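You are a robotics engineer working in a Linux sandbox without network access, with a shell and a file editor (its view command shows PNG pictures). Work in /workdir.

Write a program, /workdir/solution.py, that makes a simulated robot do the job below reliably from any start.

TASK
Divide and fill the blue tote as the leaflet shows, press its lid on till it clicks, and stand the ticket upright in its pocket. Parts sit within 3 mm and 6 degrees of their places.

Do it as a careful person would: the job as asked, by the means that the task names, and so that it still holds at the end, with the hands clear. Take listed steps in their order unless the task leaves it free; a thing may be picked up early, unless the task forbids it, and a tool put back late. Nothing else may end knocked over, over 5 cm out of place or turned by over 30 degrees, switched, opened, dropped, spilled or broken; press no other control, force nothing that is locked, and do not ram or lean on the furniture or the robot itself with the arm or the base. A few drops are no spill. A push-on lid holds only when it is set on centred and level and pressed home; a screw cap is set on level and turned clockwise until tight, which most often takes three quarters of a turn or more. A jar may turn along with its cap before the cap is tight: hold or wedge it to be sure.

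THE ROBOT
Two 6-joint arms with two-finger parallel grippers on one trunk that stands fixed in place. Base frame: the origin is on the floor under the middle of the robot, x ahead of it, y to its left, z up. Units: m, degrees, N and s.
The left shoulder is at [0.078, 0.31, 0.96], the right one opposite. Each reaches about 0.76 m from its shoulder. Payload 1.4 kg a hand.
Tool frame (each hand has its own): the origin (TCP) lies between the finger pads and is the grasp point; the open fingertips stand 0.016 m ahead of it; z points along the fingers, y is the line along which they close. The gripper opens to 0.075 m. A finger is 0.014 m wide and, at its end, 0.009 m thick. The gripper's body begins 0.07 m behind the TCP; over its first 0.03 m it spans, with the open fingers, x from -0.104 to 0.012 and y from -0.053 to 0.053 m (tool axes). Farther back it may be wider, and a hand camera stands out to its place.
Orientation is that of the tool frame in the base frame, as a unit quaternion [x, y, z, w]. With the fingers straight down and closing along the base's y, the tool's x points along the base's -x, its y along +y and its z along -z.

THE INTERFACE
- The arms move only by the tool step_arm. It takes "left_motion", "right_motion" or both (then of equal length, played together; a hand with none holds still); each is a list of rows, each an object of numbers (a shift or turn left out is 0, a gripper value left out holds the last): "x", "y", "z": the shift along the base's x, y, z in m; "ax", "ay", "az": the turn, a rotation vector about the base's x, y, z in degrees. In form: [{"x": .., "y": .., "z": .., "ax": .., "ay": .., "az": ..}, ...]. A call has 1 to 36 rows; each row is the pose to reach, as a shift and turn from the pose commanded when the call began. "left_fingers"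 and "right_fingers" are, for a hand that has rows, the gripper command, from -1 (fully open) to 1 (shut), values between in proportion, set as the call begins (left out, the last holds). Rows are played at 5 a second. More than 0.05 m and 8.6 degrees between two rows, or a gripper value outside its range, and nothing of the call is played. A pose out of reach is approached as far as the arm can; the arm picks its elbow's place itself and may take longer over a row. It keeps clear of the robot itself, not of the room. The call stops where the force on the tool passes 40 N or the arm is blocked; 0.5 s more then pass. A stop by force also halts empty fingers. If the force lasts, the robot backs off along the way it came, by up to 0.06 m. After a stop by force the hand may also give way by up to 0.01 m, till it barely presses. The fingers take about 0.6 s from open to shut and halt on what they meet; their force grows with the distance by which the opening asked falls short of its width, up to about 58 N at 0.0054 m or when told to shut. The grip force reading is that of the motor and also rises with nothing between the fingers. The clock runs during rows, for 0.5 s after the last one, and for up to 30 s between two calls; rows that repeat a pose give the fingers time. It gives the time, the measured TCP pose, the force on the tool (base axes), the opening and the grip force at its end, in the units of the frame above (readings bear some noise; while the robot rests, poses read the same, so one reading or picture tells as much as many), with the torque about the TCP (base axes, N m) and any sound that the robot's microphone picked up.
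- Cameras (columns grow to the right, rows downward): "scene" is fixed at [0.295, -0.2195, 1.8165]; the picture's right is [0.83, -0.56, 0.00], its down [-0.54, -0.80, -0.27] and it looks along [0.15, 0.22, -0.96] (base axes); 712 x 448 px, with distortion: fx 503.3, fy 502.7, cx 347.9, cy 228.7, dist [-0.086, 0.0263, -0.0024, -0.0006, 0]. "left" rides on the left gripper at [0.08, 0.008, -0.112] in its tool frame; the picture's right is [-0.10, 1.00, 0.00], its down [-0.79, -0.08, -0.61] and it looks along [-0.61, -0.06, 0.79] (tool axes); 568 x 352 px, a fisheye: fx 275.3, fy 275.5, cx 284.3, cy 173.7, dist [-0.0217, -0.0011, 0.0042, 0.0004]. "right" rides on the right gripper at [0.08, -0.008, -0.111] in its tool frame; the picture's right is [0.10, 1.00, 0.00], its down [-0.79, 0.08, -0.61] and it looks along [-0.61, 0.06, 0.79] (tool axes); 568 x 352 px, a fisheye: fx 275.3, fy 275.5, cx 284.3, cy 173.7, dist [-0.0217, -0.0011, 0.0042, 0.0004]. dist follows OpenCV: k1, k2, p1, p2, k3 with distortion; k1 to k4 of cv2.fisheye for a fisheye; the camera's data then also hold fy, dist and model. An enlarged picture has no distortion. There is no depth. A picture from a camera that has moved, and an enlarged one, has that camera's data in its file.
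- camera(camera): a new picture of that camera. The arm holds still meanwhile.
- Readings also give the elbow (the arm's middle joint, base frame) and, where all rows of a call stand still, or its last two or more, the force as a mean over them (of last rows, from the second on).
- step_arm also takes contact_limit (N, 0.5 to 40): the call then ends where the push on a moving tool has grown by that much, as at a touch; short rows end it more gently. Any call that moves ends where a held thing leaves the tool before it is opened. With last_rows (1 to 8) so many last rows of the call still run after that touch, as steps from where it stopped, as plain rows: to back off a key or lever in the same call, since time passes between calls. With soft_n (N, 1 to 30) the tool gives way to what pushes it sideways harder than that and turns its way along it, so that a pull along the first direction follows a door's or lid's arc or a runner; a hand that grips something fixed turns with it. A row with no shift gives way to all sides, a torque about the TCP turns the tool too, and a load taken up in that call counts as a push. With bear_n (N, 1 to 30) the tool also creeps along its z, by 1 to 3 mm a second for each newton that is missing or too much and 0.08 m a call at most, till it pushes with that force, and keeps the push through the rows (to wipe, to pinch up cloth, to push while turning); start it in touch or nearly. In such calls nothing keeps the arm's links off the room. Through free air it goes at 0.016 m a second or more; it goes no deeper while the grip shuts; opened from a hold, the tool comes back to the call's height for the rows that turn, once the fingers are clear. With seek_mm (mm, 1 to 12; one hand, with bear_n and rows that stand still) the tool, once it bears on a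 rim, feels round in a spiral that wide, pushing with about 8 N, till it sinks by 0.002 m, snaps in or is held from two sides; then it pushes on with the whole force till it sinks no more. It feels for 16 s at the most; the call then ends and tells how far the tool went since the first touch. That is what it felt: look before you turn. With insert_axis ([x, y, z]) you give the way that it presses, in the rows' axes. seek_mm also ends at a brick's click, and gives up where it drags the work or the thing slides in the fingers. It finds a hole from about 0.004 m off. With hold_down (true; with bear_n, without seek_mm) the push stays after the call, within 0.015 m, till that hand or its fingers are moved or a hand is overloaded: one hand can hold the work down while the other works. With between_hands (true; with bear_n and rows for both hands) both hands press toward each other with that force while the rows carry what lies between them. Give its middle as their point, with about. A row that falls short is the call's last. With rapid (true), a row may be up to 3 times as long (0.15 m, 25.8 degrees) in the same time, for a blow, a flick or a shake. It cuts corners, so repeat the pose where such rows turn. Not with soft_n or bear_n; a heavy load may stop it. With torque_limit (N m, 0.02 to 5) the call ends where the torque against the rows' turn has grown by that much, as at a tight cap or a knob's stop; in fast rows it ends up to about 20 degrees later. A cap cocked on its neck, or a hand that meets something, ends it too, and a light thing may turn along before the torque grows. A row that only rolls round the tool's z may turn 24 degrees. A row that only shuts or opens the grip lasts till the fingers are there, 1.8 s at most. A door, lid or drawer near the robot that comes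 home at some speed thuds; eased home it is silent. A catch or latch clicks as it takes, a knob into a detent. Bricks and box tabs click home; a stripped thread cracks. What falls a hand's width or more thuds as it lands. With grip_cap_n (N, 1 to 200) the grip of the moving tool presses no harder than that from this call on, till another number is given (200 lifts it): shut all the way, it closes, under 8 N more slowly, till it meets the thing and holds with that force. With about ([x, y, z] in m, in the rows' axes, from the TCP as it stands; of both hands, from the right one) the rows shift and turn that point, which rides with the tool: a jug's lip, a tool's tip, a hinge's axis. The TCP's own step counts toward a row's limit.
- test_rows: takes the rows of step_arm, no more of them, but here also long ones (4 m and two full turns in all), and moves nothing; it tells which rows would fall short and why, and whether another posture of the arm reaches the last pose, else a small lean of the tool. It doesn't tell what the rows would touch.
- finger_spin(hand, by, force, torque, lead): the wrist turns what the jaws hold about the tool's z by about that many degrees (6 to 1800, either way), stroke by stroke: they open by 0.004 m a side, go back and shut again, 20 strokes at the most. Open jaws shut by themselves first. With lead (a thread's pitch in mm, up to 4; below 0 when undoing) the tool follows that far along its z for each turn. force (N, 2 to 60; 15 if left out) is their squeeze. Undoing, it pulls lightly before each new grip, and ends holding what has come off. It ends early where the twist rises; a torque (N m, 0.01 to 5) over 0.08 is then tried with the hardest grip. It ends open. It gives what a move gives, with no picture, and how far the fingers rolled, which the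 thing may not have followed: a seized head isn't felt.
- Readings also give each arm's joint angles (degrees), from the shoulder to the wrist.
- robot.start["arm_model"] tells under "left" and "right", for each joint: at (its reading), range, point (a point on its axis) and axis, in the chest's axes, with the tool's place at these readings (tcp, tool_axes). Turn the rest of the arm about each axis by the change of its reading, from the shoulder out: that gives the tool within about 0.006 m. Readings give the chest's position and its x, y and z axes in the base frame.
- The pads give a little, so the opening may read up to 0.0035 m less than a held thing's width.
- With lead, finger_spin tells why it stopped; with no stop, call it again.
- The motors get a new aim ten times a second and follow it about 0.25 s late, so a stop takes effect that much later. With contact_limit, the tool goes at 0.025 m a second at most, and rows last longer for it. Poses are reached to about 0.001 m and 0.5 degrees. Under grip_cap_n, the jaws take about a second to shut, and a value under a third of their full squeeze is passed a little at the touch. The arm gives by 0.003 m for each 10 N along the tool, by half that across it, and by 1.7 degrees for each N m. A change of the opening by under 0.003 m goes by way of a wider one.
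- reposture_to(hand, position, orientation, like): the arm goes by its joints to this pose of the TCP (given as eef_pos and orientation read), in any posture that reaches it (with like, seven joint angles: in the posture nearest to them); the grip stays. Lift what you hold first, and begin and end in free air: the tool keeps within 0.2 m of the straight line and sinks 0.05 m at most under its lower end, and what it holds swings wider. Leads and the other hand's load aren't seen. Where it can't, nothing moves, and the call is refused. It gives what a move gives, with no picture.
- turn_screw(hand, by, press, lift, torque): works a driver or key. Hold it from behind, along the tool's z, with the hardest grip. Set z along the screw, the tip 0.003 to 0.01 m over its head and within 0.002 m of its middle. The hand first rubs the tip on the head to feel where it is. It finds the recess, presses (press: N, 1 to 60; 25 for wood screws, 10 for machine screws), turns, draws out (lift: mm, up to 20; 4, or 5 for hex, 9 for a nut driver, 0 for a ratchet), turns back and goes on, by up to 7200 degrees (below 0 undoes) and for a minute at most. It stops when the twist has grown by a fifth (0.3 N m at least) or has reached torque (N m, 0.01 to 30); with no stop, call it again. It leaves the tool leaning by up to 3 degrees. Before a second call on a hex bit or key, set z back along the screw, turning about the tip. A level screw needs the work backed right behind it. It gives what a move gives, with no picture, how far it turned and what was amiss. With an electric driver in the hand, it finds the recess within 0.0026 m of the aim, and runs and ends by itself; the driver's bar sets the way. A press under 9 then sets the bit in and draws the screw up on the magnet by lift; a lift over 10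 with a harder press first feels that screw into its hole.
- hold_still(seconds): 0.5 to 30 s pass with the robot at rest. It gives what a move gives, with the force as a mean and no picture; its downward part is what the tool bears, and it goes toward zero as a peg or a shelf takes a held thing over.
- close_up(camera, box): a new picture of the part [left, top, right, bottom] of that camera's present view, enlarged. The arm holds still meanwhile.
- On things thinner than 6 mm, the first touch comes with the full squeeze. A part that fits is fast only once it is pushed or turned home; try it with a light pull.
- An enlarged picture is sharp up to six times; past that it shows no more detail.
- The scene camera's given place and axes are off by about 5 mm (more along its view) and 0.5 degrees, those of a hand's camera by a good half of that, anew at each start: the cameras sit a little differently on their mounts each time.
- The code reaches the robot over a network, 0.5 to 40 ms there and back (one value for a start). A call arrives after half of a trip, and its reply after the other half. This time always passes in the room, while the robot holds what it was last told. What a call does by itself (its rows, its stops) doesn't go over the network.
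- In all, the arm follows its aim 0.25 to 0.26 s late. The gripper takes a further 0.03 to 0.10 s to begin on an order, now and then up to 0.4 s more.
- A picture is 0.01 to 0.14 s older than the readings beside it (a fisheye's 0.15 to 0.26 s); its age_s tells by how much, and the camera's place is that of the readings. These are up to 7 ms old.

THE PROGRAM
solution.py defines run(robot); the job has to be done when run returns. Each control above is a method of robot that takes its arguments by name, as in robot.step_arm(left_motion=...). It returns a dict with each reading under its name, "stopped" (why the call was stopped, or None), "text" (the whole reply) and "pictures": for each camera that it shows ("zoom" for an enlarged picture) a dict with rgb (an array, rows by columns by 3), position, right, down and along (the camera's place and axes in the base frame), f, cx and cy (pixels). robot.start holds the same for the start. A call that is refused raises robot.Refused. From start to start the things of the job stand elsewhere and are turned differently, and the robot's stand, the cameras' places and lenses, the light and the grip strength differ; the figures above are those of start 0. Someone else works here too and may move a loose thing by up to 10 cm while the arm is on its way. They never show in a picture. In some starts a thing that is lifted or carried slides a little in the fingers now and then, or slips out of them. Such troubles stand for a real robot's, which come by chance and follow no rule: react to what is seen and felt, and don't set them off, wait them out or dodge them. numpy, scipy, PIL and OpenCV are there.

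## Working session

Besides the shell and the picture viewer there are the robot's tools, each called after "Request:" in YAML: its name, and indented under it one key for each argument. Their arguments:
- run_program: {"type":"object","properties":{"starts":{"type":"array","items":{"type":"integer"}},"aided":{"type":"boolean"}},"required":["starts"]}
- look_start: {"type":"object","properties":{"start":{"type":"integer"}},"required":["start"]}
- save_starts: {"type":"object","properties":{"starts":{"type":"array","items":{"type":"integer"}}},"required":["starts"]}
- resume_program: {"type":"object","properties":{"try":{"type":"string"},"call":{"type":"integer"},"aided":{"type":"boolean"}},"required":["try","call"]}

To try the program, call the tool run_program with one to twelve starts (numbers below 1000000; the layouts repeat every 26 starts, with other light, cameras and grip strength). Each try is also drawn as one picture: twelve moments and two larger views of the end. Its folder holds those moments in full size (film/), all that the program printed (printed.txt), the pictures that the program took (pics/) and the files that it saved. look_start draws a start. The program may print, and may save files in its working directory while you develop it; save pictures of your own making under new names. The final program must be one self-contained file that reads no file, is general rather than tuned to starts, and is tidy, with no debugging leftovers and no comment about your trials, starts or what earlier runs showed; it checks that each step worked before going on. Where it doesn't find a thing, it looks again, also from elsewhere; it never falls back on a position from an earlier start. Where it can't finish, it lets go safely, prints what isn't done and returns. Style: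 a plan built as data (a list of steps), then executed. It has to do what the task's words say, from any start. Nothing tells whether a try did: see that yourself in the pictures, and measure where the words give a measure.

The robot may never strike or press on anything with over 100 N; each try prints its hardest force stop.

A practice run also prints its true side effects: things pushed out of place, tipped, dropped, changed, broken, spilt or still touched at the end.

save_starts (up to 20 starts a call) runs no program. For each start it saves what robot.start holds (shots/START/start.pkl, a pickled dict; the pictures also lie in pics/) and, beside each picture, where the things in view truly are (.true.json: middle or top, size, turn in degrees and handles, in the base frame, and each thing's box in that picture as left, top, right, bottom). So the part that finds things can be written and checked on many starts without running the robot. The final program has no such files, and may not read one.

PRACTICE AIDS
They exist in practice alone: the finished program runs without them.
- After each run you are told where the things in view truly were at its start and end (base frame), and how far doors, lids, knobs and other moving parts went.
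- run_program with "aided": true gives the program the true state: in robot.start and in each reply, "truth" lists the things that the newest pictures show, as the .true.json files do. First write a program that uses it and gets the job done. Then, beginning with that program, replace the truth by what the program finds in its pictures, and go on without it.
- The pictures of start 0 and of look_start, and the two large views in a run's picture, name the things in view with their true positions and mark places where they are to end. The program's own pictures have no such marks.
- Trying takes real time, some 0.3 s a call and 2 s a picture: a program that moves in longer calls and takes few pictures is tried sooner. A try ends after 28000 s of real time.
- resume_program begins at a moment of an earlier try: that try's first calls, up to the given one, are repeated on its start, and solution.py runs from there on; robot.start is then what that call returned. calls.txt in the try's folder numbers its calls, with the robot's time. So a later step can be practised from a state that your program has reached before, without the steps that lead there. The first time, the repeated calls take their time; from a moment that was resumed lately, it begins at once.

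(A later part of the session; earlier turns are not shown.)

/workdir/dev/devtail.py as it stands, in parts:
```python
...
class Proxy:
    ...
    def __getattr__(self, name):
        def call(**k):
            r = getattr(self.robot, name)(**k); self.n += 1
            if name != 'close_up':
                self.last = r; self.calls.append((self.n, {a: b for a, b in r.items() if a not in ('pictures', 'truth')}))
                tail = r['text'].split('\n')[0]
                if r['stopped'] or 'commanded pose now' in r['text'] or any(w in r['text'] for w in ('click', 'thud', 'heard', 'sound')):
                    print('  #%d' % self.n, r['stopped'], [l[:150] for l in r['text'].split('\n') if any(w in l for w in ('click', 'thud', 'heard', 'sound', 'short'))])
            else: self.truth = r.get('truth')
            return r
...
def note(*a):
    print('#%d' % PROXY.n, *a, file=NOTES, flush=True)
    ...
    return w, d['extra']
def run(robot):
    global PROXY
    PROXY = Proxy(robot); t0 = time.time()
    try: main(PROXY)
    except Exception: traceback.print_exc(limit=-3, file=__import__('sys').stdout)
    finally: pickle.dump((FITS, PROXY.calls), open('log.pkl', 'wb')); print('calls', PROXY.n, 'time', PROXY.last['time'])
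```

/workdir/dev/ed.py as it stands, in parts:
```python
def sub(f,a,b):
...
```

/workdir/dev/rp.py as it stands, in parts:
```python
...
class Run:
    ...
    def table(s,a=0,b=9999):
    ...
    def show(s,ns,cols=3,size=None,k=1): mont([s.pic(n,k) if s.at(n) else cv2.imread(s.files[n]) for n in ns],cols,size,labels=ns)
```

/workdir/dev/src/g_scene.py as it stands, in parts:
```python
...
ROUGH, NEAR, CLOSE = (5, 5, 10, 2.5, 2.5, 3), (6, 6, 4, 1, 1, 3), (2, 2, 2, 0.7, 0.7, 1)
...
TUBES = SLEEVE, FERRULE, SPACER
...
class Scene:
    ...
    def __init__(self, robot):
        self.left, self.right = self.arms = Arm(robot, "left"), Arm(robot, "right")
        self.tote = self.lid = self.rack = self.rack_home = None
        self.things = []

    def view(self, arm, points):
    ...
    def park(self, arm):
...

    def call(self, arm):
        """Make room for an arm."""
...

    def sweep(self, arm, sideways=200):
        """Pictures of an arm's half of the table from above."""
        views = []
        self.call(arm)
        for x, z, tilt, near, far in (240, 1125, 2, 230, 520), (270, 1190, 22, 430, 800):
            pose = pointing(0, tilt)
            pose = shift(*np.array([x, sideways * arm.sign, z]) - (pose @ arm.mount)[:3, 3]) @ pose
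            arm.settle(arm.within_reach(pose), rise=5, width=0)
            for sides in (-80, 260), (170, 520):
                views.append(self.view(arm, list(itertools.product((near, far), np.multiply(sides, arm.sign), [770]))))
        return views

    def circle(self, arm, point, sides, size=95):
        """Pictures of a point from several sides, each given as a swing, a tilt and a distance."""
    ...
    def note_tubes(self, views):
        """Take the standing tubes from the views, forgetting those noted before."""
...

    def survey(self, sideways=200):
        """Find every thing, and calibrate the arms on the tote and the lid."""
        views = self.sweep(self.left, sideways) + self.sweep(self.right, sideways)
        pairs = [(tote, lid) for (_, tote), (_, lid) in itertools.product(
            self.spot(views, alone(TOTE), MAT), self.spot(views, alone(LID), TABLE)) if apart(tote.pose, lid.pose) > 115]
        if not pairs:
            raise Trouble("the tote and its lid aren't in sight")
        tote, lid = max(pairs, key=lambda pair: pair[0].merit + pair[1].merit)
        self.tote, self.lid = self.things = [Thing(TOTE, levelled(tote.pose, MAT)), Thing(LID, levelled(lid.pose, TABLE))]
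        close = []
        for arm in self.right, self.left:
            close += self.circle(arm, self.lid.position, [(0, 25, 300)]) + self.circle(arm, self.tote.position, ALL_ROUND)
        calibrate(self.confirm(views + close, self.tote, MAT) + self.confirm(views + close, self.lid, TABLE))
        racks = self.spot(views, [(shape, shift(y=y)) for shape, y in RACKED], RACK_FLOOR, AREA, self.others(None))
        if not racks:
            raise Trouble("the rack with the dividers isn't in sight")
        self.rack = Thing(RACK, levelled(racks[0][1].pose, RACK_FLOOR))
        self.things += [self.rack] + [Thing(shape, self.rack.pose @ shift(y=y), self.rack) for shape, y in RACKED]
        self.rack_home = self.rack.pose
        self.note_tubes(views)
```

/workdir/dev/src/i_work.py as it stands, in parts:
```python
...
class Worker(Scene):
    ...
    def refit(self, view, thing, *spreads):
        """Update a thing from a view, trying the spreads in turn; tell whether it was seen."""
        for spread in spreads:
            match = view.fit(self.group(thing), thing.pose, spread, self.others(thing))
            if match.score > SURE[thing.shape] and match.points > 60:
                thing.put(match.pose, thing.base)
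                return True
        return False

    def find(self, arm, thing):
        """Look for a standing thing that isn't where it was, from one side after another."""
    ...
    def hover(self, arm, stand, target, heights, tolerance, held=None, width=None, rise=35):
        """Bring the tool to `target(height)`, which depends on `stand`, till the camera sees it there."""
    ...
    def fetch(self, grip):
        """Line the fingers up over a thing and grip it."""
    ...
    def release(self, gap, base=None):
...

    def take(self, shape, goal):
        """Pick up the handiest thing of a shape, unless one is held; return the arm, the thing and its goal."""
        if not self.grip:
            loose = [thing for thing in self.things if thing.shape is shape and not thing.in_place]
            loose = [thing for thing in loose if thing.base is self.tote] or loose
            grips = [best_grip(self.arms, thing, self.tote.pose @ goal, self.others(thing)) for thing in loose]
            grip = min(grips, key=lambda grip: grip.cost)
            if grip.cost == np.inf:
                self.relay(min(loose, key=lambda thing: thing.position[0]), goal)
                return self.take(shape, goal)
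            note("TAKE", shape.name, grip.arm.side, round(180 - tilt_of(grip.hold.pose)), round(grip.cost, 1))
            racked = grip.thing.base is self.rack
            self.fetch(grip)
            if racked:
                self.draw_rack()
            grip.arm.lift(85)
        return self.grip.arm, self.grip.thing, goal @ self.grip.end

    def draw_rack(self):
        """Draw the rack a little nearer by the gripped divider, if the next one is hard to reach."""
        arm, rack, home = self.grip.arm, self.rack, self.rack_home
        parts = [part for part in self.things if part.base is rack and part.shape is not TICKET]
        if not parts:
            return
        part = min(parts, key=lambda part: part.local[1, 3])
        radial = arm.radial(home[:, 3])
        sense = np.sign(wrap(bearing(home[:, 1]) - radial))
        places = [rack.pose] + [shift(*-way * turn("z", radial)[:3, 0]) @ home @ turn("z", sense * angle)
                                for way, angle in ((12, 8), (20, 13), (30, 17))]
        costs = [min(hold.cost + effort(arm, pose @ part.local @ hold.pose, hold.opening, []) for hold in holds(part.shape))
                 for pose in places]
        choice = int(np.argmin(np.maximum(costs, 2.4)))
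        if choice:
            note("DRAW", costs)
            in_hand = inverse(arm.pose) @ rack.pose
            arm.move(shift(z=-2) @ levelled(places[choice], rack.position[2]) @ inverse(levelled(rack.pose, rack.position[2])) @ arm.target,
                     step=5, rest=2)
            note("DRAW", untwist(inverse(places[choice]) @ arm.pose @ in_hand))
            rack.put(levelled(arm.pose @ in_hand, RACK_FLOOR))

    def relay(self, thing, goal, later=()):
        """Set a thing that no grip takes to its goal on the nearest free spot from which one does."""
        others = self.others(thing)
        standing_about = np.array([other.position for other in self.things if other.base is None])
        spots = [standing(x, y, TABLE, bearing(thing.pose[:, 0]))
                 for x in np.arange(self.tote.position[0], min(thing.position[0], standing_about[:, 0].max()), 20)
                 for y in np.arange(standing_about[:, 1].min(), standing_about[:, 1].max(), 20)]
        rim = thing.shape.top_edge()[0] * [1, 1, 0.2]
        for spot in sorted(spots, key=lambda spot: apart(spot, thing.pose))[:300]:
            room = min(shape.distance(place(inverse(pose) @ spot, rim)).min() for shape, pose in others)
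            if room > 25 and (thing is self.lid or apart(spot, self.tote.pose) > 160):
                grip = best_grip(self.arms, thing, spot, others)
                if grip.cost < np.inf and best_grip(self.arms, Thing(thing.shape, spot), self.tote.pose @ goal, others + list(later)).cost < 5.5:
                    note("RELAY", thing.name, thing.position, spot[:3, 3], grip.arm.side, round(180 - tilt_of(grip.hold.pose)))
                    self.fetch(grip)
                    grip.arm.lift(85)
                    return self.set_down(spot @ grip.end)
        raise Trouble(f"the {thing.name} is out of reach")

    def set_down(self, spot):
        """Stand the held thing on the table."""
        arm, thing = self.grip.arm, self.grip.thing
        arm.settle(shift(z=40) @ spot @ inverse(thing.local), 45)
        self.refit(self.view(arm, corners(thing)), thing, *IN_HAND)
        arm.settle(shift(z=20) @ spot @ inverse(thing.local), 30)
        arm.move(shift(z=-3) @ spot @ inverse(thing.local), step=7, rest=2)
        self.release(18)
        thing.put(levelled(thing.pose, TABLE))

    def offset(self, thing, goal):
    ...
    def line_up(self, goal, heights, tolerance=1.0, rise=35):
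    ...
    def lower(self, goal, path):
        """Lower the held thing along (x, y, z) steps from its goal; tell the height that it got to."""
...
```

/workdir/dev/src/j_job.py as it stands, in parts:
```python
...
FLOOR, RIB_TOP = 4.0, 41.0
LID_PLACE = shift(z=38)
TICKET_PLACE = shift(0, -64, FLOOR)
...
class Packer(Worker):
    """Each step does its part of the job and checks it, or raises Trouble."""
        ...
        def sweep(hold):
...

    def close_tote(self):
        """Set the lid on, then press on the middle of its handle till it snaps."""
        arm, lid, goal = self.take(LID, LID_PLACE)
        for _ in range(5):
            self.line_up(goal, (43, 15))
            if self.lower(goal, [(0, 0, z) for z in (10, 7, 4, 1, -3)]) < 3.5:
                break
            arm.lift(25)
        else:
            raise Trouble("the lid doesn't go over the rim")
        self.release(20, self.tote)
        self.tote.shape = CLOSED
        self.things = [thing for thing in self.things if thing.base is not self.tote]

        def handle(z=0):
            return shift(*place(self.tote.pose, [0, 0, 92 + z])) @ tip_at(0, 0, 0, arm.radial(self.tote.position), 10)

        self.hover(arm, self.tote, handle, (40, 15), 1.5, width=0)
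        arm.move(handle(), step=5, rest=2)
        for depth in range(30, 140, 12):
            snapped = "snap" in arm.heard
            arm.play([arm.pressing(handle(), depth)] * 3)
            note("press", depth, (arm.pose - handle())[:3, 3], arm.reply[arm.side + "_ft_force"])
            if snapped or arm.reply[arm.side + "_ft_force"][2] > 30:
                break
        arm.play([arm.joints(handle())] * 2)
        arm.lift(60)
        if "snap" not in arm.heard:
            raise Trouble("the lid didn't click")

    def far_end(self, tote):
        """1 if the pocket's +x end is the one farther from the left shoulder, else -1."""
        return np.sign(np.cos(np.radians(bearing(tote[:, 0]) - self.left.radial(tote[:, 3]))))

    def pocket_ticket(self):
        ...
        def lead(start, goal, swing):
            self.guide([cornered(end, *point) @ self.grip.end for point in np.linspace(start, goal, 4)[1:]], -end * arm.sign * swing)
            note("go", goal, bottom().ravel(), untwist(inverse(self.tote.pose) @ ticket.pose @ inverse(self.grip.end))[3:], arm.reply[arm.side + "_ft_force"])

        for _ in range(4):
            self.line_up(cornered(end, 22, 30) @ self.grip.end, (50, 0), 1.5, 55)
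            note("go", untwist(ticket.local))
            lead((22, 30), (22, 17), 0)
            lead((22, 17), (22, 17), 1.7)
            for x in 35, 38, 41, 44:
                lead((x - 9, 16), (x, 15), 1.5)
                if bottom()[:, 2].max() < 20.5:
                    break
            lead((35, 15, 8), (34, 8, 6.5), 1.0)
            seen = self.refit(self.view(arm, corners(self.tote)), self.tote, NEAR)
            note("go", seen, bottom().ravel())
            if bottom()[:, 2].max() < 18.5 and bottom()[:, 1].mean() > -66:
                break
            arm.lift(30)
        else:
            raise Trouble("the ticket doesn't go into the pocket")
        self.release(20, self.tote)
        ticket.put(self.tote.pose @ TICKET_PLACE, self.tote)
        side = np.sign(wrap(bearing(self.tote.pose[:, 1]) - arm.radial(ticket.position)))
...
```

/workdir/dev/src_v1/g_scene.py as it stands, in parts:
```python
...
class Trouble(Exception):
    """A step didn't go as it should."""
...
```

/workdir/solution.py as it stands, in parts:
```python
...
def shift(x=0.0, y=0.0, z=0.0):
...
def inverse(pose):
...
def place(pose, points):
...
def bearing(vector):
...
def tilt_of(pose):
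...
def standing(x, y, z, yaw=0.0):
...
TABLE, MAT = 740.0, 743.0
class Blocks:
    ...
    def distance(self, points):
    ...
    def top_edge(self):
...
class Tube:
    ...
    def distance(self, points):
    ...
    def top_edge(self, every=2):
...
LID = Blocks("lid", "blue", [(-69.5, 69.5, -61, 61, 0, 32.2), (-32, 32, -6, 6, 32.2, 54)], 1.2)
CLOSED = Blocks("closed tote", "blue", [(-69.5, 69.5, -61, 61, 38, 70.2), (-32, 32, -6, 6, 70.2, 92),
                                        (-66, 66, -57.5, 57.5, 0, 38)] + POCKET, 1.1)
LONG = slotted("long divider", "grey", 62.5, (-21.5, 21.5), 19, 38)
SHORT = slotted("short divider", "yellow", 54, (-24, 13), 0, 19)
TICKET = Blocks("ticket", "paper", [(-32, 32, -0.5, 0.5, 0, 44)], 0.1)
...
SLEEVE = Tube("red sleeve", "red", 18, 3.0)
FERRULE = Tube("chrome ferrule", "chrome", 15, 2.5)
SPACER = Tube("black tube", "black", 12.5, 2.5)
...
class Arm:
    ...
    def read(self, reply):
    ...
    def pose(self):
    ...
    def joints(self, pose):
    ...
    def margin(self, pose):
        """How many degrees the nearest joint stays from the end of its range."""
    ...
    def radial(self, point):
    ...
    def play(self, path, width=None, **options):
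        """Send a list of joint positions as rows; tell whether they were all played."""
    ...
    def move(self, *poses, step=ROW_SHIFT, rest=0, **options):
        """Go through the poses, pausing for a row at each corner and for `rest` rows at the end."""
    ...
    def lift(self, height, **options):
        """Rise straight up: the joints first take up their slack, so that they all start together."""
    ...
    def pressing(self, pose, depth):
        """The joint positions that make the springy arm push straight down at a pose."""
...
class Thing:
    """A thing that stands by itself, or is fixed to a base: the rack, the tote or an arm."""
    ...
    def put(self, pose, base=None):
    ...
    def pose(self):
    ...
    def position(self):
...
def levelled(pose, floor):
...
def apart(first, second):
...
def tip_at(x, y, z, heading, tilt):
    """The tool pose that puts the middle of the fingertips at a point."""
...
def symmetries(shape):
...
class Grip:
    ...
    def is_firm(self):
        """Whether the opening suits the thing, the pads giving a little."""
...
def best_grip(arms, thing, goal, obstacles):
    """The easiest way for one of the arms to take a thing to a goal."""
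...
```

View /tmp/m.png

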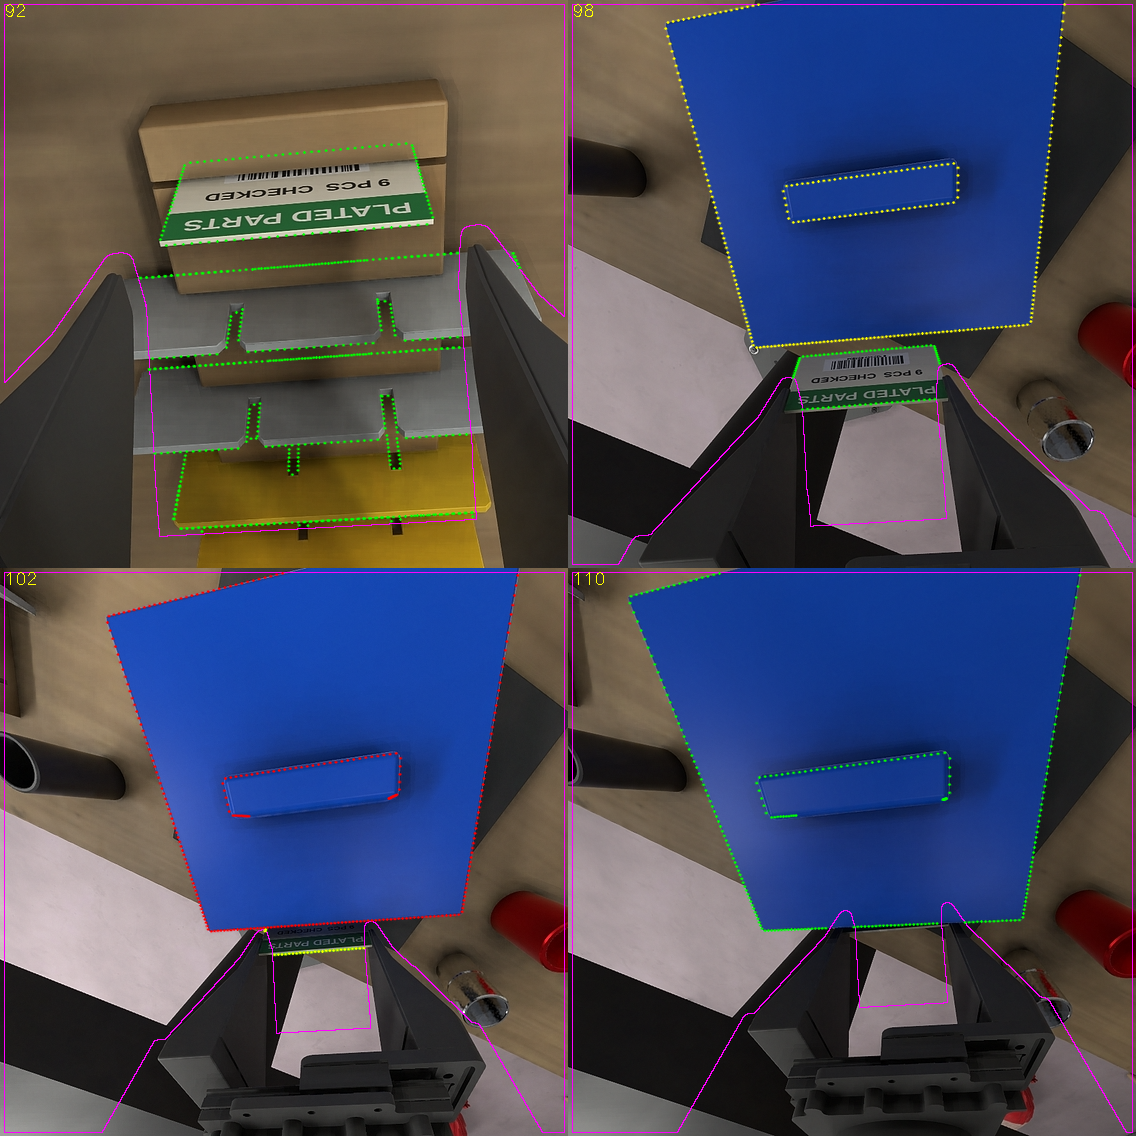

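```bash
cd /workdir/dev; cp -r src src_v2; cat > e1.py <<'E'
from ed import sub
# ---- survey
sub('g_scene.py','''        self.tote = self.lid = self.rack = self.rack_home = None
        self.things = []
''','''        self.tote = self.lid = self.rack = self.tote_home = self.rack_home = None
        self.things = []
        self.lanes = itertools.cycle((200, 130, 270))
''')
sub('g_scene.py','''    def sweep(self, arm, sideways=200):
        """Pictures of an arm's half of the table from above."""
        views = []
        self.call(arm)
        for x, z, tilt, near, far in (240, 1125, 2, 230, 520), (270, 1190, 22, 430, 800):
''','''    def sweep(self):
        """Pictures of the whole table from above, each time from other places."""
        views, sideways = [], next(self.lanes)
        for arm, (x, z, tilt, near, far) in itertools.product(self.arms, ((240, 1125, 2, 230, 520), (270, 1190, 22, 430, 800))):
            self.call(arm)
''')
sub('g_scene.py','''    def survey(self, sideways=200):''','''    def survey(self):''')
sub('g_scene.py','views = self.sweep(self.left, sideways) + self.sweep(self.right, sideways)','views = self.sweep()')
sub('g_scene.py','''        self.rack_home = self.rack.pose
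        self.note_tubes(views)

''','''        self.tote_home, self.rack_home = self.tote.pose, self.rack.pose
        self.note_tubes(views)
        for _ in range(2):
            if sum(thing.shape in TUBES for thing in self.things) < 9:
                note("FEW", [thing.name for thing in self.things])
                views += self.sweep()
                self.note_tubes(views)
''')
# ---- take
s=open('src/i_work.py').read()
i=s.index('    def take(self'); j=s.index('    def draw_rack')
s=s[:i]+'''    def easiest(self, shape, goal):
        """The best grip on any thing of a shape that isn't in its place yet; one that is in the tote comes first."""
        loose = [thing for thing in self.things if thing.shape is shape and not thing.in_place]
        if not loose:
            self.note_tubes(self.sweep())
            raise Trouble(f"a {shape.name} is missing")
        loose = [thing for thing in loose if thing.base is self.tote] or loose
        return min((best_grip(self.arms, thing, self.tote.pose @ goal, self.others(thing)) for thing in loose),
                   key=lambda grip: (grip.cost, grip.thing.position[0]))

    def take(self, shape, goal):
        """Pick up the handiest thing of a shape, unless one is held; return the arm, the thing and its goal."""
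        if not self.grip:
            grip = self.easiest(shape, goal)
            if grip.cost == np.inf and shape in TUBES + (LID,):
                self.relay(grip.thing, goal)
                grip = self.easiest(shape, goal)
            if grip.cost == np.inf:
                raise Trouble(f"the {shape.name} is out of reach")
            note("TAKE", shape.name, grip.arm.side, round(180 - tilt_of(grip.hold.pose)), round(grip.cost, 1))
            racked = grip.thing.base is self.rack
            self.fetch(grip)
            if racked:
                self.draw_rack()
            grip.arm.lift(85)
        return self.grip.arm, self.grip.thing, goal @ self.grip.end

'''+s[j:]
i=s.index('    def relay(self'); j=s.index('    def set_down')
s=s[:i]+'''    def free_spots(self, thing):
        """Places among the other things where a thing can stand on the table, the nearest first."""
        about = np.array([other.position for other in self.things if other.base is None] + [self.tote_home[:3, 3] + [90, -250, 0]])
        spots = [standing(x, y, TABLE, bearing(thing.pose[:, 0])) for x in np.arange(self.tote_home[0, 3], about[:, 0].max(), 20)
                 for y in np.arange(about[:, 1].min(), about[:, 1].max(), 20)]
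        rim = thing.shape.top_edge()[0] * [1, 1, 0.2]
        for spot in sorted(spots, key=lambda spot: apart(spot, thing.pose))[:400]:
            room = min(shape.distance(place(inverse(pose) @ spot, rim)).min() for shape, pose in self.others(thing))
            if room > 25 and (thing is self.lid or apart(spot, self.tote_home) > 160):
                yield spot

    def relay(self, thing, goal, later=()):
        """Set a thing that no grip takes to its goal on the nearest free spot from which one does."""
        others = self.others(thing)
        for spot in self.free_spots(thing):
            grip = best_grip(self.arms, thing, spot, others)
            if grip.cost < np.inf and best_grip(self.arms, Thing(thing.shape, spot), self.tote.pose @ goal, others + list(later)).cost < 5.5:
                note("RELAY", thing.name, thing.position, spot[:3, 3], grip.arm.side, round(180 - tilt_of(grip.hold.pose)))
                self.fetch(grip)
                grip.arm.lift(85)
                return self.set_down(spot @ grip.end)
        raise Trouble(f"the {thing.name} is out of reach")

'''+s[j:]
s=s.replace('match.points > 60:','match.points > 45:')
s=s.rstrip('\n')+'''

    def recover(self):
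        """Rise clear after a trouble, and look for a thing that has left the fingers."""
        for arm in self.arms:
            if arm.pose[2, 3] < 860:
                arm.lift(865 - arm.pose[2, 3])
        if self.grip:
            self.grip.arm.grip(0)
            if not self.grip.is_firm():
                arm, thing, self.grip = self.grip.arm, self.grip.thing, None
                note("DROP", thing.name, thing.position, place(inverse(self.tote.pose), thing.position))
                thing.put(levelled(thing.pose, TABLE))
                self.find(arm, thing)

    def withdraw(self):
        """Set down whatever is still held, and take both hands away."""
        if self.grip:
            arm, thing = self.grip.arm, self.grip.thing
            spots = (spot @ way for spot in self.free_spots(thing) for way in symmetries(thing.shape))
            self.set_down(next((spot for spot in spots if arm.margin(shift(z=40) @ spot @ inverse(thing.local)) > 0),
                               self.tote.pose @ shift(z=44)))
        for arm in self.arms:
            self.park(arm)
'''
open('src/i_work.py','w').write(s)
s=open('src/j_job.py').read()
i=s.index('    def close_tote'); j=s.index('    def far_end')
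s=s[:i]+'''    def clicked(self):
        return any("snap" in arm.heard for arm in self.arms)

    def close_tote(self):
        if not self.clicked():
            self.press_lid(self.set_lid())
        if not self.clicked():
            raise Trouble("the lid didn't click")
        self.tote.shape = CLOSED
        self.things = [thing for thing in self.things if thing.base is not self.tote and thing is not self.lid]

    def set_lid(self):
        arm, lid, goal = self.take(LID, LID_PLACE)
        for _ in range(5):
            self.line_up(goal, (43, 15))
            if self.lower(goal, [(0, 0, z) for z in (10, 7, 4, 1, -3)]) < 3.5:
                self.release(20)
                return arm
            arm.lift(25)
        raise Trouble("the lid doesn't go over the rim")

    def press_lid(self, arm):
        """Press ever harder on the middle of the handle, with the fingers shut, till the lid snaps."""
        def handle(z=0):
            return shift(*place(self.lid.pose, [0, 0, 54 + z])) @ tip_at(0, 0, 0, arm.radial(self.lid.position), 10)

        self.hover(arm, self.lid, handle, (40, 15), 1.5, width=0)
        arm.move(handle(), step=5, rest=2)
        for depth in range(30, 140, 12):
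            clicked = self.clicked()
            arm.play([arm.pressing(handle(), depth)] * 3)
            note("press", depth, (arm.pose - handle())[:3, 3], arm.reply[arm.side + "_ft_force"])
            if clicked or arm.reply[arm.side + "_ft_force"][2] > 30:
                break
        arm.play([arm.joints(handle())] * 2)
        arm.lift(60)

'''+s[j:]
s=s.replace('for x in 35, 38, 41, 44:','for x in range(38, 54, 3):').replace('lead((x - 9, 16), (x, 15), 1.5)','lead((x - 6, 15), (x, 15), 1.5)')
i=s.index('        ticket.put(self.tote.pose @ TICKET_PLACE')
s=s[:i]+'''        ticket.in_place = True

    def check_ticket(self):
        """Look from above and in front of the pocket whether the ticket stands in it."""
        ticket = next(thing for thing in self.things if thing.shape is TICKET)
        for arm, out in (self.left, 70), (self.right, 50), (self.left, 110):
            for view in self.circle(arm, place(self.tote.pose, [0, -64 - out, 20]), [(0, 5, 280)], 130):
                ticket.put(self.tote.pose @ TICKET_PLACE, self.tote)
                note("PLACED", self.refit(view, self.tote, NEAR), self.refit(view, ticket, (1, 1.5, 4, 5, 2, 1)), self.offset(ticket, TICKET_PLACE),
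                     [t["tilt"] for t in view.truth or [] if "ticket" in t["name"]])
'''
open('src/j_job.py','w').write(s)
open('src/k_run.py','w').write('''

# ---------------------------------------------------------------- the plan and its execution

TRIES = 5
PLAN = [
    ("find the things on the table", Packer.survey),
    ("turn the tote towards the left hand", Packer.face_tote),
    ("have the lid within reach", Packer.ready_lid),
    *[("slot in a long divider", Packer.slot_divider, LONG, shift(0, y, FLOOR)) for y in (13, -24)],
    *[("slot in a short divider", Packer.slot_divider, SHORT, standing(x, 0, FLOOR, 90)) for x in (-21.5, 21.5)],
    *[(f"stand a {shape.name} in its cell", Packer.stand_tube, shape, shift(x, y, FLOOR))
      for shape, y in ((SLEEVE, 34.5), (FERRULE, -5.5), (SPACER, -40)) for x in (0, -43, 43)],
    ("press the lid on till it clicks", Packer.close_tote),
    ("stand the ticket in its pocket", Packer.pocket_ticket),
    ("see that the ticket stands upright", Packer.check_ticket),
]


def attempt(robot, packer, words, action, *arguments):
    """Do a step, again after each trouble; tell whether it worked."""
    for count in range(TRIES):
        try:
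            if count:
                packer.recover()
            action(packer, *arguments)
            return True
        except (Trouble, robot.Refused) as trouble:
            note("trouble", trouble)
            print(f"Trouble while trying to {words}: {trouble}")
    return False


def run(robot):
    packer = Packer(robot)
    done = len(list(itertools.takewhile(lambda step: attempt(robot, packer, *step), PLAN)))
    clear = attempt(robot, packer, "take the hands away", Packer.withdraw)
    undone = [step[0] for step in PLAN[done:]] + ["take the hands away"] * (not clear)
    print("Not done: " + "; ".join(undone) if undone else "The tote is filled and shut, and the ticket stands in its pocket.")
''')
E
python3 e1.py; sed -i 's/^def run(robot):/job = run\ndef run(robot):/' devtail.py; sed -i "s/^                if r\['stopped'\] or 'commanded pose now' in r\['text'\] or any(w in r\['text'\] for w in ('click', 'thud', 'heard', 'sound')):/                if 'commanded pose now' in r['text'] and not r['stopped'] or r.get('heard') and 'snap' not in str(r['heard']):/" devtail.py; cat > xa.py <<'E'
LOUD=('FOUND','RELAY','DROP','FEW','DRAW')
def main(robot): job(robot)
E
sh build.sh xa.py; grep -n "commanded pose now" devtail.py | cut -c1-200; grep -n "^job" solution.py
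```

```text
1384 solution.py
15:                if 'commanded pose now' in r['text'] and not r['stopped'] or r.get('heard') and 'snap' not in str(r['heard']):
grep: solution.py: No such file or directory
```

Request:
run_program:
  starts: [26,29,36,48]
  aided: true

```text
start 26: the program ran to its end; ended at 1028 s after 556 calls; force stops 0; side effects: none; picture: runs/027_start26/film.png
truly, at the start (base frame, m): blue tote middle [0.452, -0.001, 0.765], turned 16.0 degrees; long divider middle [0.475, 0.221, 0.765], turned -76.0 degrees; short divider middle [0.549, 0.238, 0.765], turned -76.0 degrees; long divider middle [0.512, 0.23, 0.765], turned -76.0 degrees; short divider middle [0.586, 0.247, 0.765], turned -76.0 degrees; blacked spacer tube middle [0.526, 0.116, 0.77], turned -104.0 degrees; blacked spacer tube middle [0.527, -0.427, 0.77], turned 141.0 degrees; blacked spacer tube middle [0.522, -0.165, 0.77], turned -121.0 degrees; grooved chrome ferrule middle [0.469, -0.13, 0.77], turned -27.0 degrees; grooved chrome ferrule middle [0.469, -0.22, 0.77], turned 127.0 degrees; grooved chrome ferrule middle [0.589, -0.254, 0.77], turned -9.0 degrees; anodised grip sleeve middle [0.596, -0.377, 0.77], turned 52.0 degrees; anodised grip sleeve middle [0.396, 0.128, 0.77], turned 105.0 degrees; anodised grip sleeve middle [0.445, -0.35, 0.77], turned 115.0 degrees; batch ticket middle [0.439, 0.212, 0.768], turned -76.0 degrees; tote lid middle [0.653, -0.009, 0.767], turned -92.0 degrees
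truly, at the end (base frame, m): blue tote middle [0.441, -0.004, 0.765], turned -51.0 degrees; long divider middle [0.455, 0.007, 0.766], turned -51.0 degrees; short divider middle [0.431, 0.016, 0.766], turned 39.0 degrees; long divider middle [0.426, -0.016, 0.766], turned -51.0 degrees; blacked spacer tube middle [0.439, -0.06, 0.777], turned 7.0 degrees; blacked spacer tube middle [0.386, 0.007, 0.777], turned -137.0 degrees; blacked spacer tube middle [0.414, -0.024, 0.777], turned -98.0 degrees; grooved chrome ferrule middle [0.413, 0.03, 0.777], turned -4.0 degrees; grooved chrome ferrule middle [0.468, -0.037, 0.777], turned 148.0 degrees; grooved chrome ferrule middle [0.443, -0.006, 0.777], turned 25.0 degrees; anodised grip sleeve middle [0.473, 0.022, 0.777], turned 104.0 degrees; anodised grip sleeve middle [0.445, 0.053, 0.777], turned 98.0 degrees; anodised grip sleeve middle [0.499, -0.01, 0.777], turned 108.0 degrees; batch ticket middle [0.431, 0.209, 0.768], turned -75.0 degrees; tote lid middle [0.445, -0.001, 0.808], turned -51.0 degrees; divider stand middle [0.505, 0.228, 0.749], turned -75.0 degrees
#45 RELAY lid [654.8 -24.  740. ] [632.8 -20.1 740. ] right 46
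Trouble while trying to stand a chrome ferrule in its cell: the chrome ferrule stands 2.4 mm off its place
Trouble while trying to stand a black tube in its cell: the black tube stands 2.4 mm off its place
Trouble while trying to stand a black tube in its cell: the black tube stands 3.1 mm off its place
Trouble while trying to stand a black tube in its cell: the black tube stands 2.8 mm off its place
Trouble while trying to stand the ticket in its pocket: the rack can't be found
Trouble while trying to stand the ticket in its pocket: the rack can't be found
Trouble while trying to stand the ticket in its pocket: the rack can't be found
Trouble while trying to stand the ticket in its pocket: the rack can't be found
Trouble while trying to stand the ticket in its pocket: the rack can't be found
Not done: stand the ticket in its pocket; see that the ticket stands upright
calls 556 time 1027.8

start 29: the program ran to its end; ended at 542 s after 269 calls; force stops 0; side effects: none; picture: runs/027_start29/film.png
truly, at the start (base frame, m): blue tote middle [0.38, 0.044, 0.765], turned -92.0 degrees; long divider middle [0.393, 0.262, 0.765], turned -73.0 degrees; short divider middle [0.466, 0.284, 0.765], turned -73.0 degrees; long divider middle [0.429, 0.273, 0.765], turned -73.0 degrees; short divider middle [0.502, 0.295, 0.765], turned -73.0 degrees; blacked spacer tube middle [0.268, 0.073, 0.77], turned -153.0 degrees; blacked spacer tube middle [0.315, -0.099, 0.77], turned 11.0 degrees; blacked spacer tube middle [0.366, -0.234, 0.77], turned 95.0 degrees; grooved chrome ferrule middle [0.333, -0.337, 0.77], turned 104.0 degrees; grooved chrome ferrule middle [0.316, -0.196, 0.77], turned -109.0 degrees; grooved chrome ferrule middle [0.521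, 0.148, 0.77], turned -131.0 degrees; anodised grip sleeve middle [0.558, -0.295, 0.77], turned 42.0 degrees; anodised grip sleeve middle [0.558, -0.088, 0.77], turned 24.0 degrees; anodised grip sleeve middle [0.429, -0.189, 0.77], turned 79.0 degrees; batch ticket middle [0.356, 0.251, 0.768], turned -73.0 degrees; tote lid middle [0.551, 0.032, 0.767], turned -88.0 degrees
truly, at the end (base frame, m): blue tote middle [0.378, 0.041, 0.765], turned -51.0 degrees; long divider middle [0.363, 0.029, 0.766], turned -51.0 degrees; short divider middle [0.369, 0.06, 0.766], turned 39.0 degrees; long divider middle [0.392, 0.052, 0.766], turned -51.0 degrees; short divider middle [0.395, 0.027, 0.766], turned 39.0 degrees; blacked spacer tube middle [0.268, 0.073, 0.77], turned -153.0 degrees; blacked spacer tube middle [0.315, -0.099, 0.77], turned 11.0 degrees; blacked spacer tube middle [0.366, -0.234, 0.77], turned 95.0 degrees; grooved chrome ferrule middle [0.333, -0.337, 0.77], turned 104.0 degrees; grooved chrome ferrule middle [0.316, -0.196, 0.77], turned -109.0 degrees; grooved chrome ferrule middle [0.521, 0.148, 0.77], turned -131.0 degrees; anodised grip sleeve middle [0.612, -0.304, 0.758], turned 81.0 degrees; anodised grip sleeve middle [0.558, -0.088, 0.77], turned 24.0 degrees; anodised grip sleeve middle [0.41, 0.066, 0.777], turned 121.0 degrees; batch ticket middle [0.35, 0.248, 0.768], turned -72.0 degrees; tote lid middle [0.551, 0.032, 0.767], turned -88.0 degrees
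Trouble while trying to stand a red sleeve in its cell: the right arm stopped: stopped in row 9 (right hand): the held thing left the tool; the commanded pose is now the measured one
#135 DROP red sleeve [ 551.8 -313.3  819.3] [372.7 -79.7  73.9]
#137 FOUND red sleeve [42.  -6.6  2.9  3.   1.6  0.2]
Trouble while trying to stand a red sleeve in its cell: the red sleeve can't be found
#151 FOUND red sleeve [-0.6 -0.2  3.6  3.7  1.4 -0. ]
#155 FOUND red sleeve [ 4.1 -0.1 -3.8  3.  -0.5 -0. ]
#159 FOUND red sleeve [-1.9  0.7  0.7  3.3  0.8  0. ]
Trouble while trying to stand a red sleeve in its cell: the red sleeve can't be found
Trouble while trying to stand a red sleeve in its cell: the red sleeve can't be found
Trouble while trying to stand a red sleeve in its cell: the red sleeve can't be found
#214 FOUND red sleeve [ 2.6 -1.1 -3.7  2.9 -0.7 -0. ]
#218 FOUND red sleeve [-3.5  0.7  3.5  3.6  1.7  0. ]
Trouble while trying to stand a red sleeve in its cell: the red sleeve can't be found
Trouble while trying to stand a red sleeve in its cell: the red sleeve can't be found
#240 FOUND red sleeve [-44.2 181.9  17.   -1.6  -0.6  -0.1]
#244 FOUND red sleeve [-132.8  194.6    4.2    0.2    0.    -0. ]
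#248 FOUND red sleeve [0.7 2.8 2.9 1.4 0.9 0. ]
#252 FOUND red sleeve [ 0.4 -0.2  4.1  1.6  0.4 -0. ]
#256 FOUND red sleeve [ 0.4  0.3  4.   1.6  0.2 -0. ]
#260 FOUND red sleeve [ 0.7 -0.2  3.9  1.4  0.2 -0. ]
#264 FOUND red sleeve [-0.9  0.4  3.5  1.5 -0.  -0. ]
#268 FOUND red sleeve [-0.   1.2  3.4  1.6  0.4  0. ]
Trouble while trying to stand a red sleeve in its cell: the hand doesn't come to rest over the red sleeve
Not done: stand a red sleeve in its cell; stand a red sleeve in its cell; stand a chrome ferrule in its cell; stand a chrome ferrule in its cell; stand a chrome ferrule in its cell; stand a black tube in its cell; stand a black tube in its cell; stand a black tube in its cell; press the lid on till it clicks; stand the ticket in its pocket; see that the ticket stands upright
calls 269 time 541.9

start 36: the program ran to its end; ended at 375 s after 175 calls; force stops 0; side effects: none; picture: runs/027_start36/film.png
truly, at the start (base frame, m): blue tote middle [0.477, 0.09, 0.765], turned -90.0 degrees; long divider middle [0.528, 0.346, 0.765], turned -106.0 degrees; short divider middle [0.601, 0.326, 0.765], turned -106.0 degrees; long divider middle [0.565, 0.336, 0.765], turned -106.0 degrees; short divider middle [0.638, 0.316, 0.765], turned -106.0 degrees; blacked spacer tube middle [0.584, -0.143, 0.77], turned -69.0 degrees; blacked spacer tube middle [0.377, 0.013, 0.77], turned -47.0 degrees; blacked spacer tube middle [0.492, -0.185, 0.77], turned 158.0 degrees; grooved chrome ferrule middle [0.511, -0.112, 0.77], turned 67.0 degrees; grooved chrome ferrule middle [0.396, -0.047, 0.77], turned -8.0 degrees; grooved chrome ferrule middle [0.628, -0.023, 0.77], turned -80.0 degrees; anodised grip sleeve middle [0.76,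 -0.183, 0.77], turned 106.0 degrees; anodised grip sleeve middle [0.635, -0.264, 0.77], turned -23.0 degrees; anodised grip sleeve middle [0.479, -0.273, 0.77], turned -80.0 degrees; batch ticket middle [0.492, 0.357, 0.768], turned -106.0 degrees; tote lid middle [0.642, 0.137, 0.767], turned 79.0 degrees
truly, at the end (base frame, m): blue tote middle [0.478, 0.087, 0.765], turned -40.0 degrees; long divider middle [0.49, 0.101, 0.766], turned 140.0 degrees; short divider middle [0.538, 0.326, 0.765], turned -109.0 degrees; long divider middle [0.501, 0.339, 0.765], turned -109.0 degrees; short divider middle [0.572, 0.314, 0.765], turned -109.0 degrees; blacked spacer tube middle [0.584, -0.143, 0.77], turned -69.0 degrees; blacked spacer tube middle [0.377, 0.013, 0.77], turned -47.0 degrees; blacked spacer tube middle [0.492, -0.185, 0.77], turned 158.0 degrees; grooved chrome ferrule middle [0.511, -0.112, 0.77], turned 67.0 degrees; grooved chrome ferrule middle [0.396, -0.047, 0.77], turned -8.0 degrees; grooved chrome ferrule middle [0.628, -0.023, 0.77], turned -80.0 degrees; anodised grip sleeve middle [0.76, -0.183, 0.77], turned 106.0 degrees; anodised grip sleeve middle [0.635, -0.264, 0.77], turned -23.0 degrees; anodised grip sleeve middle [0.479, -0.273, 0.77], turned -80.0 degrees; batch ticket middle [0.429, 0.366, 0.768], turned -109.0 degrees; tote lid middle [0.642, 0.137, 0.767], turned 79.0 degrees
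Trouble while trying to find the things on the table: the lid isn't seen clearly
#107 FOUND rack [ 0.3  4.   9.5  3.   0.6 -0.1]
#121 FOUND rack [  5.  -21.7  -3.4  -1.2  -0.    0.4]
#126 FOUND rack [ 1.9  0.5  1.5  0.9  0.  -0.4]
Trouble while trying to slot in a long divider: the fingers missed the long divider
Trouble while trying to slot in a long divider: the rack can't be found
Trouble while trying to slot in a long divider: the rack can't be found
Trouble while trying to slot in a long divider: the rack can't be found
Trouble while trying to slot in a long divider: the rack can't be found
Not done: slot in a long divider; slot in a short divider; slot in a short divider; stand a red sleeve in its cell; stand a red sleeve in its cell; stand a red sleeve in its cell; stand a chrome ferrule in its cell; stand a chrome ferrule in its cell; stand a chrome ferrule in its cell; stand a black tube in its cell; stand a black tube in its cell; stand a black tube in its cell; press the lid on till it clicks; stand the ticket in its pocket; see that the ticket stands upright
calls 175 time 374.9

start 48: the program ran to its end; ended at 464 s after 221 calls; force stops 0; side effects: none; picture: runs/027_start48/film.png
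truly, at the start (base frame, m): blue tote middle [0.487, 0.171, 0.765], turned 70.0 degrees; long divider middle [0.471, 0.358, 0.765], turned -81.0 degrees; short divider middle [0.546, 0.371, 0.765], turned -81.0 degrees; long divider middle [0.509, 0.365, 0.765], turned -81.0 degrees; short divider middle [0.584, 0.377, 0.765], turned -81.0 degrees; blacked spacer tube middle [0.383, -0.071, 0.77], turned 161.0 degrees; blacked spacer tube middle [0.609, -0.014, 0.77], turned 164.0 degrees; blacked spacer tube middle [0.387, -0.173, 0.77], turned -46.0 degrees; grooved chrome ferrule middle [0.536, -0.037, 0.77], turned -86.0 degrees; grooved chrome ferrule middle [0.501, -0.091, 0.77], turned 85.0 degrees; grooved chrome ferrule middle [0.671, -0.17, 0.77], turned 152.0 degrees; anodised grip sleeve middle [0.684, -0.088, 0.77], turned -102.0 degrees; anodised grip sleeve middle [0.433, -0.017, 0.77], turned -103.0 degrees; anodised grip sleeve middle [0.562, -0.12, 0.77], turned 173.0 degrees; batch ticket middle [0.434, 0.352, 0.768], turned -81.0 degrees; tote lid middle [0.656, 0.166, 0.767], turned -86.0 degrees
truly, at the end (base frame, m): blue tote middle [0.477, 0.167, 0.765], turned -29.0 degrees; long divider middle [0.485, 0.183, 0.766], turned -29.0 degrees; short divider middle [0.544, 0.371, 0.765], turned -81.0 degrees; long divider middle [0.506, 0.365, 0.765], turned -81.0 degrees; short divider middle [0.581, 0.377, 0.765], turned -81.0 degrees; blacked spacer tube middle [0.383, -0.071, 0.77], turned 161.0 degrees; blacked spacer tube middle [0.609, -0.014, 0.77], turned 164.0 degrees; blacked spacer tube middle [0.387, -0.173, 0.77], turned -46.0 degrees; grooved chrome ferrule middle [0.536, -0.037, 0.77], turned -86.0 degrees; grooved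 chrome ferrule middle [0.501, -0.091, 0.77], turned 85.0 degrees; grooved chrome ferrule middle [0.671, -0.17, 0.77], turned 152.0 degrees; anodised grip sleeve middle [0.684, -0.088, 0.77], turned -102.0 degrees; anodised grip sleeve middle [0.433, -0.017, 0.77], turned -103.0 degrees; anodised grip sleeve middle [0.562, -0.12, 0.77], turned 173.0 degrees; batch ticket middle [0.432, 0.352, 0.768], turned -81.0 degrees; tote lid middle [0.656, 0.166, 0.767], turned -86.0 degrees
#68 FOUND rack [ 0.5  0.7  3.1  5.7 -0.1  0.1]
#76 FOUND rack [0.1 1.1 3.6 6.3 0.1 0.1]
#82 FOUND rack [ 0.5 -0.9 -0.1  3.3  0.3 -0.1]
#88 FOUND rack [-0.7  0.4  0.   3.6  0.4  0.2]
#94 FOUND rack [ 0.3  0.8  0.5  3.7  0.4 -0.2]
Trouble while trying to slot in a long divider: the fingers missed the long divider
#107 FOUND rack [-0.1  1.1  3.7  8.3 -0.5 -0. ]
#113 FOUND rack [ 0.6  0.2 -0.2  5.7  0.1 -0. ]
#124 FOUND rack [-1.2 -0.5 -4.1  2.5  0.2  0.1]
#134 FOUND rack [ 0.2 -0.8 -4.3  2.3  0.1 -0.1]
Trouble while trying to slot in a long divider: the rack can't be found
#149 FOUND rack [ 0.2  0.6 -0.   4.9  0.1  0.1]
Trouble while trying to slot in a long divider: the rack can't be found
#165 FOUND rack [ 1.1  0.5 -1.8  3.  -1.   0. ]
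Trouble while trying to slot in a long divider: the rack can't be found
#186 FOUND rack [-1.9 -1.8  0.1 -1.9  0.3 -0.1]
#196 FOUND rack [ 0.6  0.  -0.  -1.8  0.2  0. ]
#203 FOUND rack [ 0.1  1.6  3.7  8.2 -0.4 -0.1]
#209 FOUND rack [ 0.9 -1.4  0.   3.7  0.1 -0. ]
Trouble while trying to slot in a long divider: the rack can't be found
Not done: slot in a long divider; slot in a short divider; slot in a short divider; stand a red sleeve in its cell; stand a red sleeve in its cell; stand a red sleeve in its cell; stand a chrome ferrule in its cell; stand a chrome ferrule in its cell; stand a chrome ferrule in its cell; stand a black tube in its cell; stand a black tube in its cell; stand a black tube in its cell; press the lid on till it clicks; stand the ticket in its pocket; see that the ticket stands upright
calls 221 time 463.9
```

```bash
cd /workdir/dev; grep -E "^#(5[5-9]|[6-9][0-9]|10[0-9]) (hover|width|down|TAKE|DRAW|trouble)" ../runs/027_start48/notes.txt | head -40; python3 - <<'E'
from rp import *
r=Run('027_start48'); r.table(40,90); 
ns=sorted({f['n'] for f in r.fits if f['name']=='rack' and f['last'] and 40<f['n']<80})[:6]; r.show(ns,3,480)
E
```

```text
#56 hover tote [-0.4  0.  -0.7  0.4 -0.1  0. ]
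#61 TAKE long divider left 10 3.0
#63 hover rack [ 1.9  1.  -2.2 -2.9  0.2  0.2]
#71 hover rack [-0.6  1.8 -7.3 -3.3 -0.7  0.2]
#97 hover rack [-1.5  2.4 -5.8 -3.4 -0.7  0.4]
#98 down [ -3.2   1.9 -16.   -1.2   0.4   0.1]
#99 width 0.1
#101 trouble the fingers missed the long divider
#102 TAKE long divider left 10 3.1
45 l tote 0.86 558 [-2.4 -0.2  1.5 -0.6  0.3  2. ]
47 l rack 0.69 967 [-1.5  0.1  0.7 -0.8  0.3  0.1]
49 l rack 0.57 965 [-0.1  0.3 -0.6  0.2 -0.  -0.1]
54 l long divider 0.96 99 [ 0.   0.3  0.1  0.4  0.2 -0.1]
54 l tote 0.96 417 [ 0.4 -0.6 -1.1 -0.  -0.3  0.1]
56 l long divider 0.96 99 [-0.   0.   0.   0.   0.1  0. ]
56 l tote 0.96 413 [-0.2 -0.6 -0.2 -0.   0.  -0.1]
61 l tote 0.98 413 [ 0.3 -0.1  0.9 -0.1  0.1 -0. ]
61 l long divider 0.96 143 [ 0.  -0.9  1.  -0.8 -0.2 -0. ]
63 l rack 0.48 687 [ 0.4 -2.1 -3.4 -1.7  0.3  0. ]
65 l rack 0.39 735 [-0.2 -0.5  2.  -0.4 -0.5 -0.2]
68 l rack 0.61 638 [ 0.9  3.2 -0.2  3.4  0.4 -0.6]
68 l rack 0.21 647 [ 1.5  3.7 -5.1  1.4 -1.6  2.5]
71 l rack 0.48 693 [ 0.  -0.7 -3.  -2.3  0.5 -0.1]
73 l rack 0.42 733 [-0.4  0.3  0.6  0.5  0.1 -0. ]
76 l rack 0.60 618 [ 3.   3.3  0.5  3.9  0.6 -0.6]
76 l rack 0.21 649 [-1.7  3.7 -4.3  1.3  0.   3.1]
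79 l rack 0.31 721 [-3.6 -2.3 -1.4  1.2  0.1 -0.2]
82 l rack 0.62 650 [-1.5  2.  -0.1  3.3  0.3 -0.7]
82 l rack 0.44 648 [ 1.4 10.3 -7.6  8.5  1.3 -0.2]
85 l rack 0.44 717 [-6.6 -3.2  3.4  0.8  0.6  0.1]
88 l rack 0.61 647 [ 2.2  2.5  0.   3.6  0.4 -0.5]
88 l rack 0.45 632 [ 0.5  9.9 -7.8  8.6 -1.3 -1.4]
```

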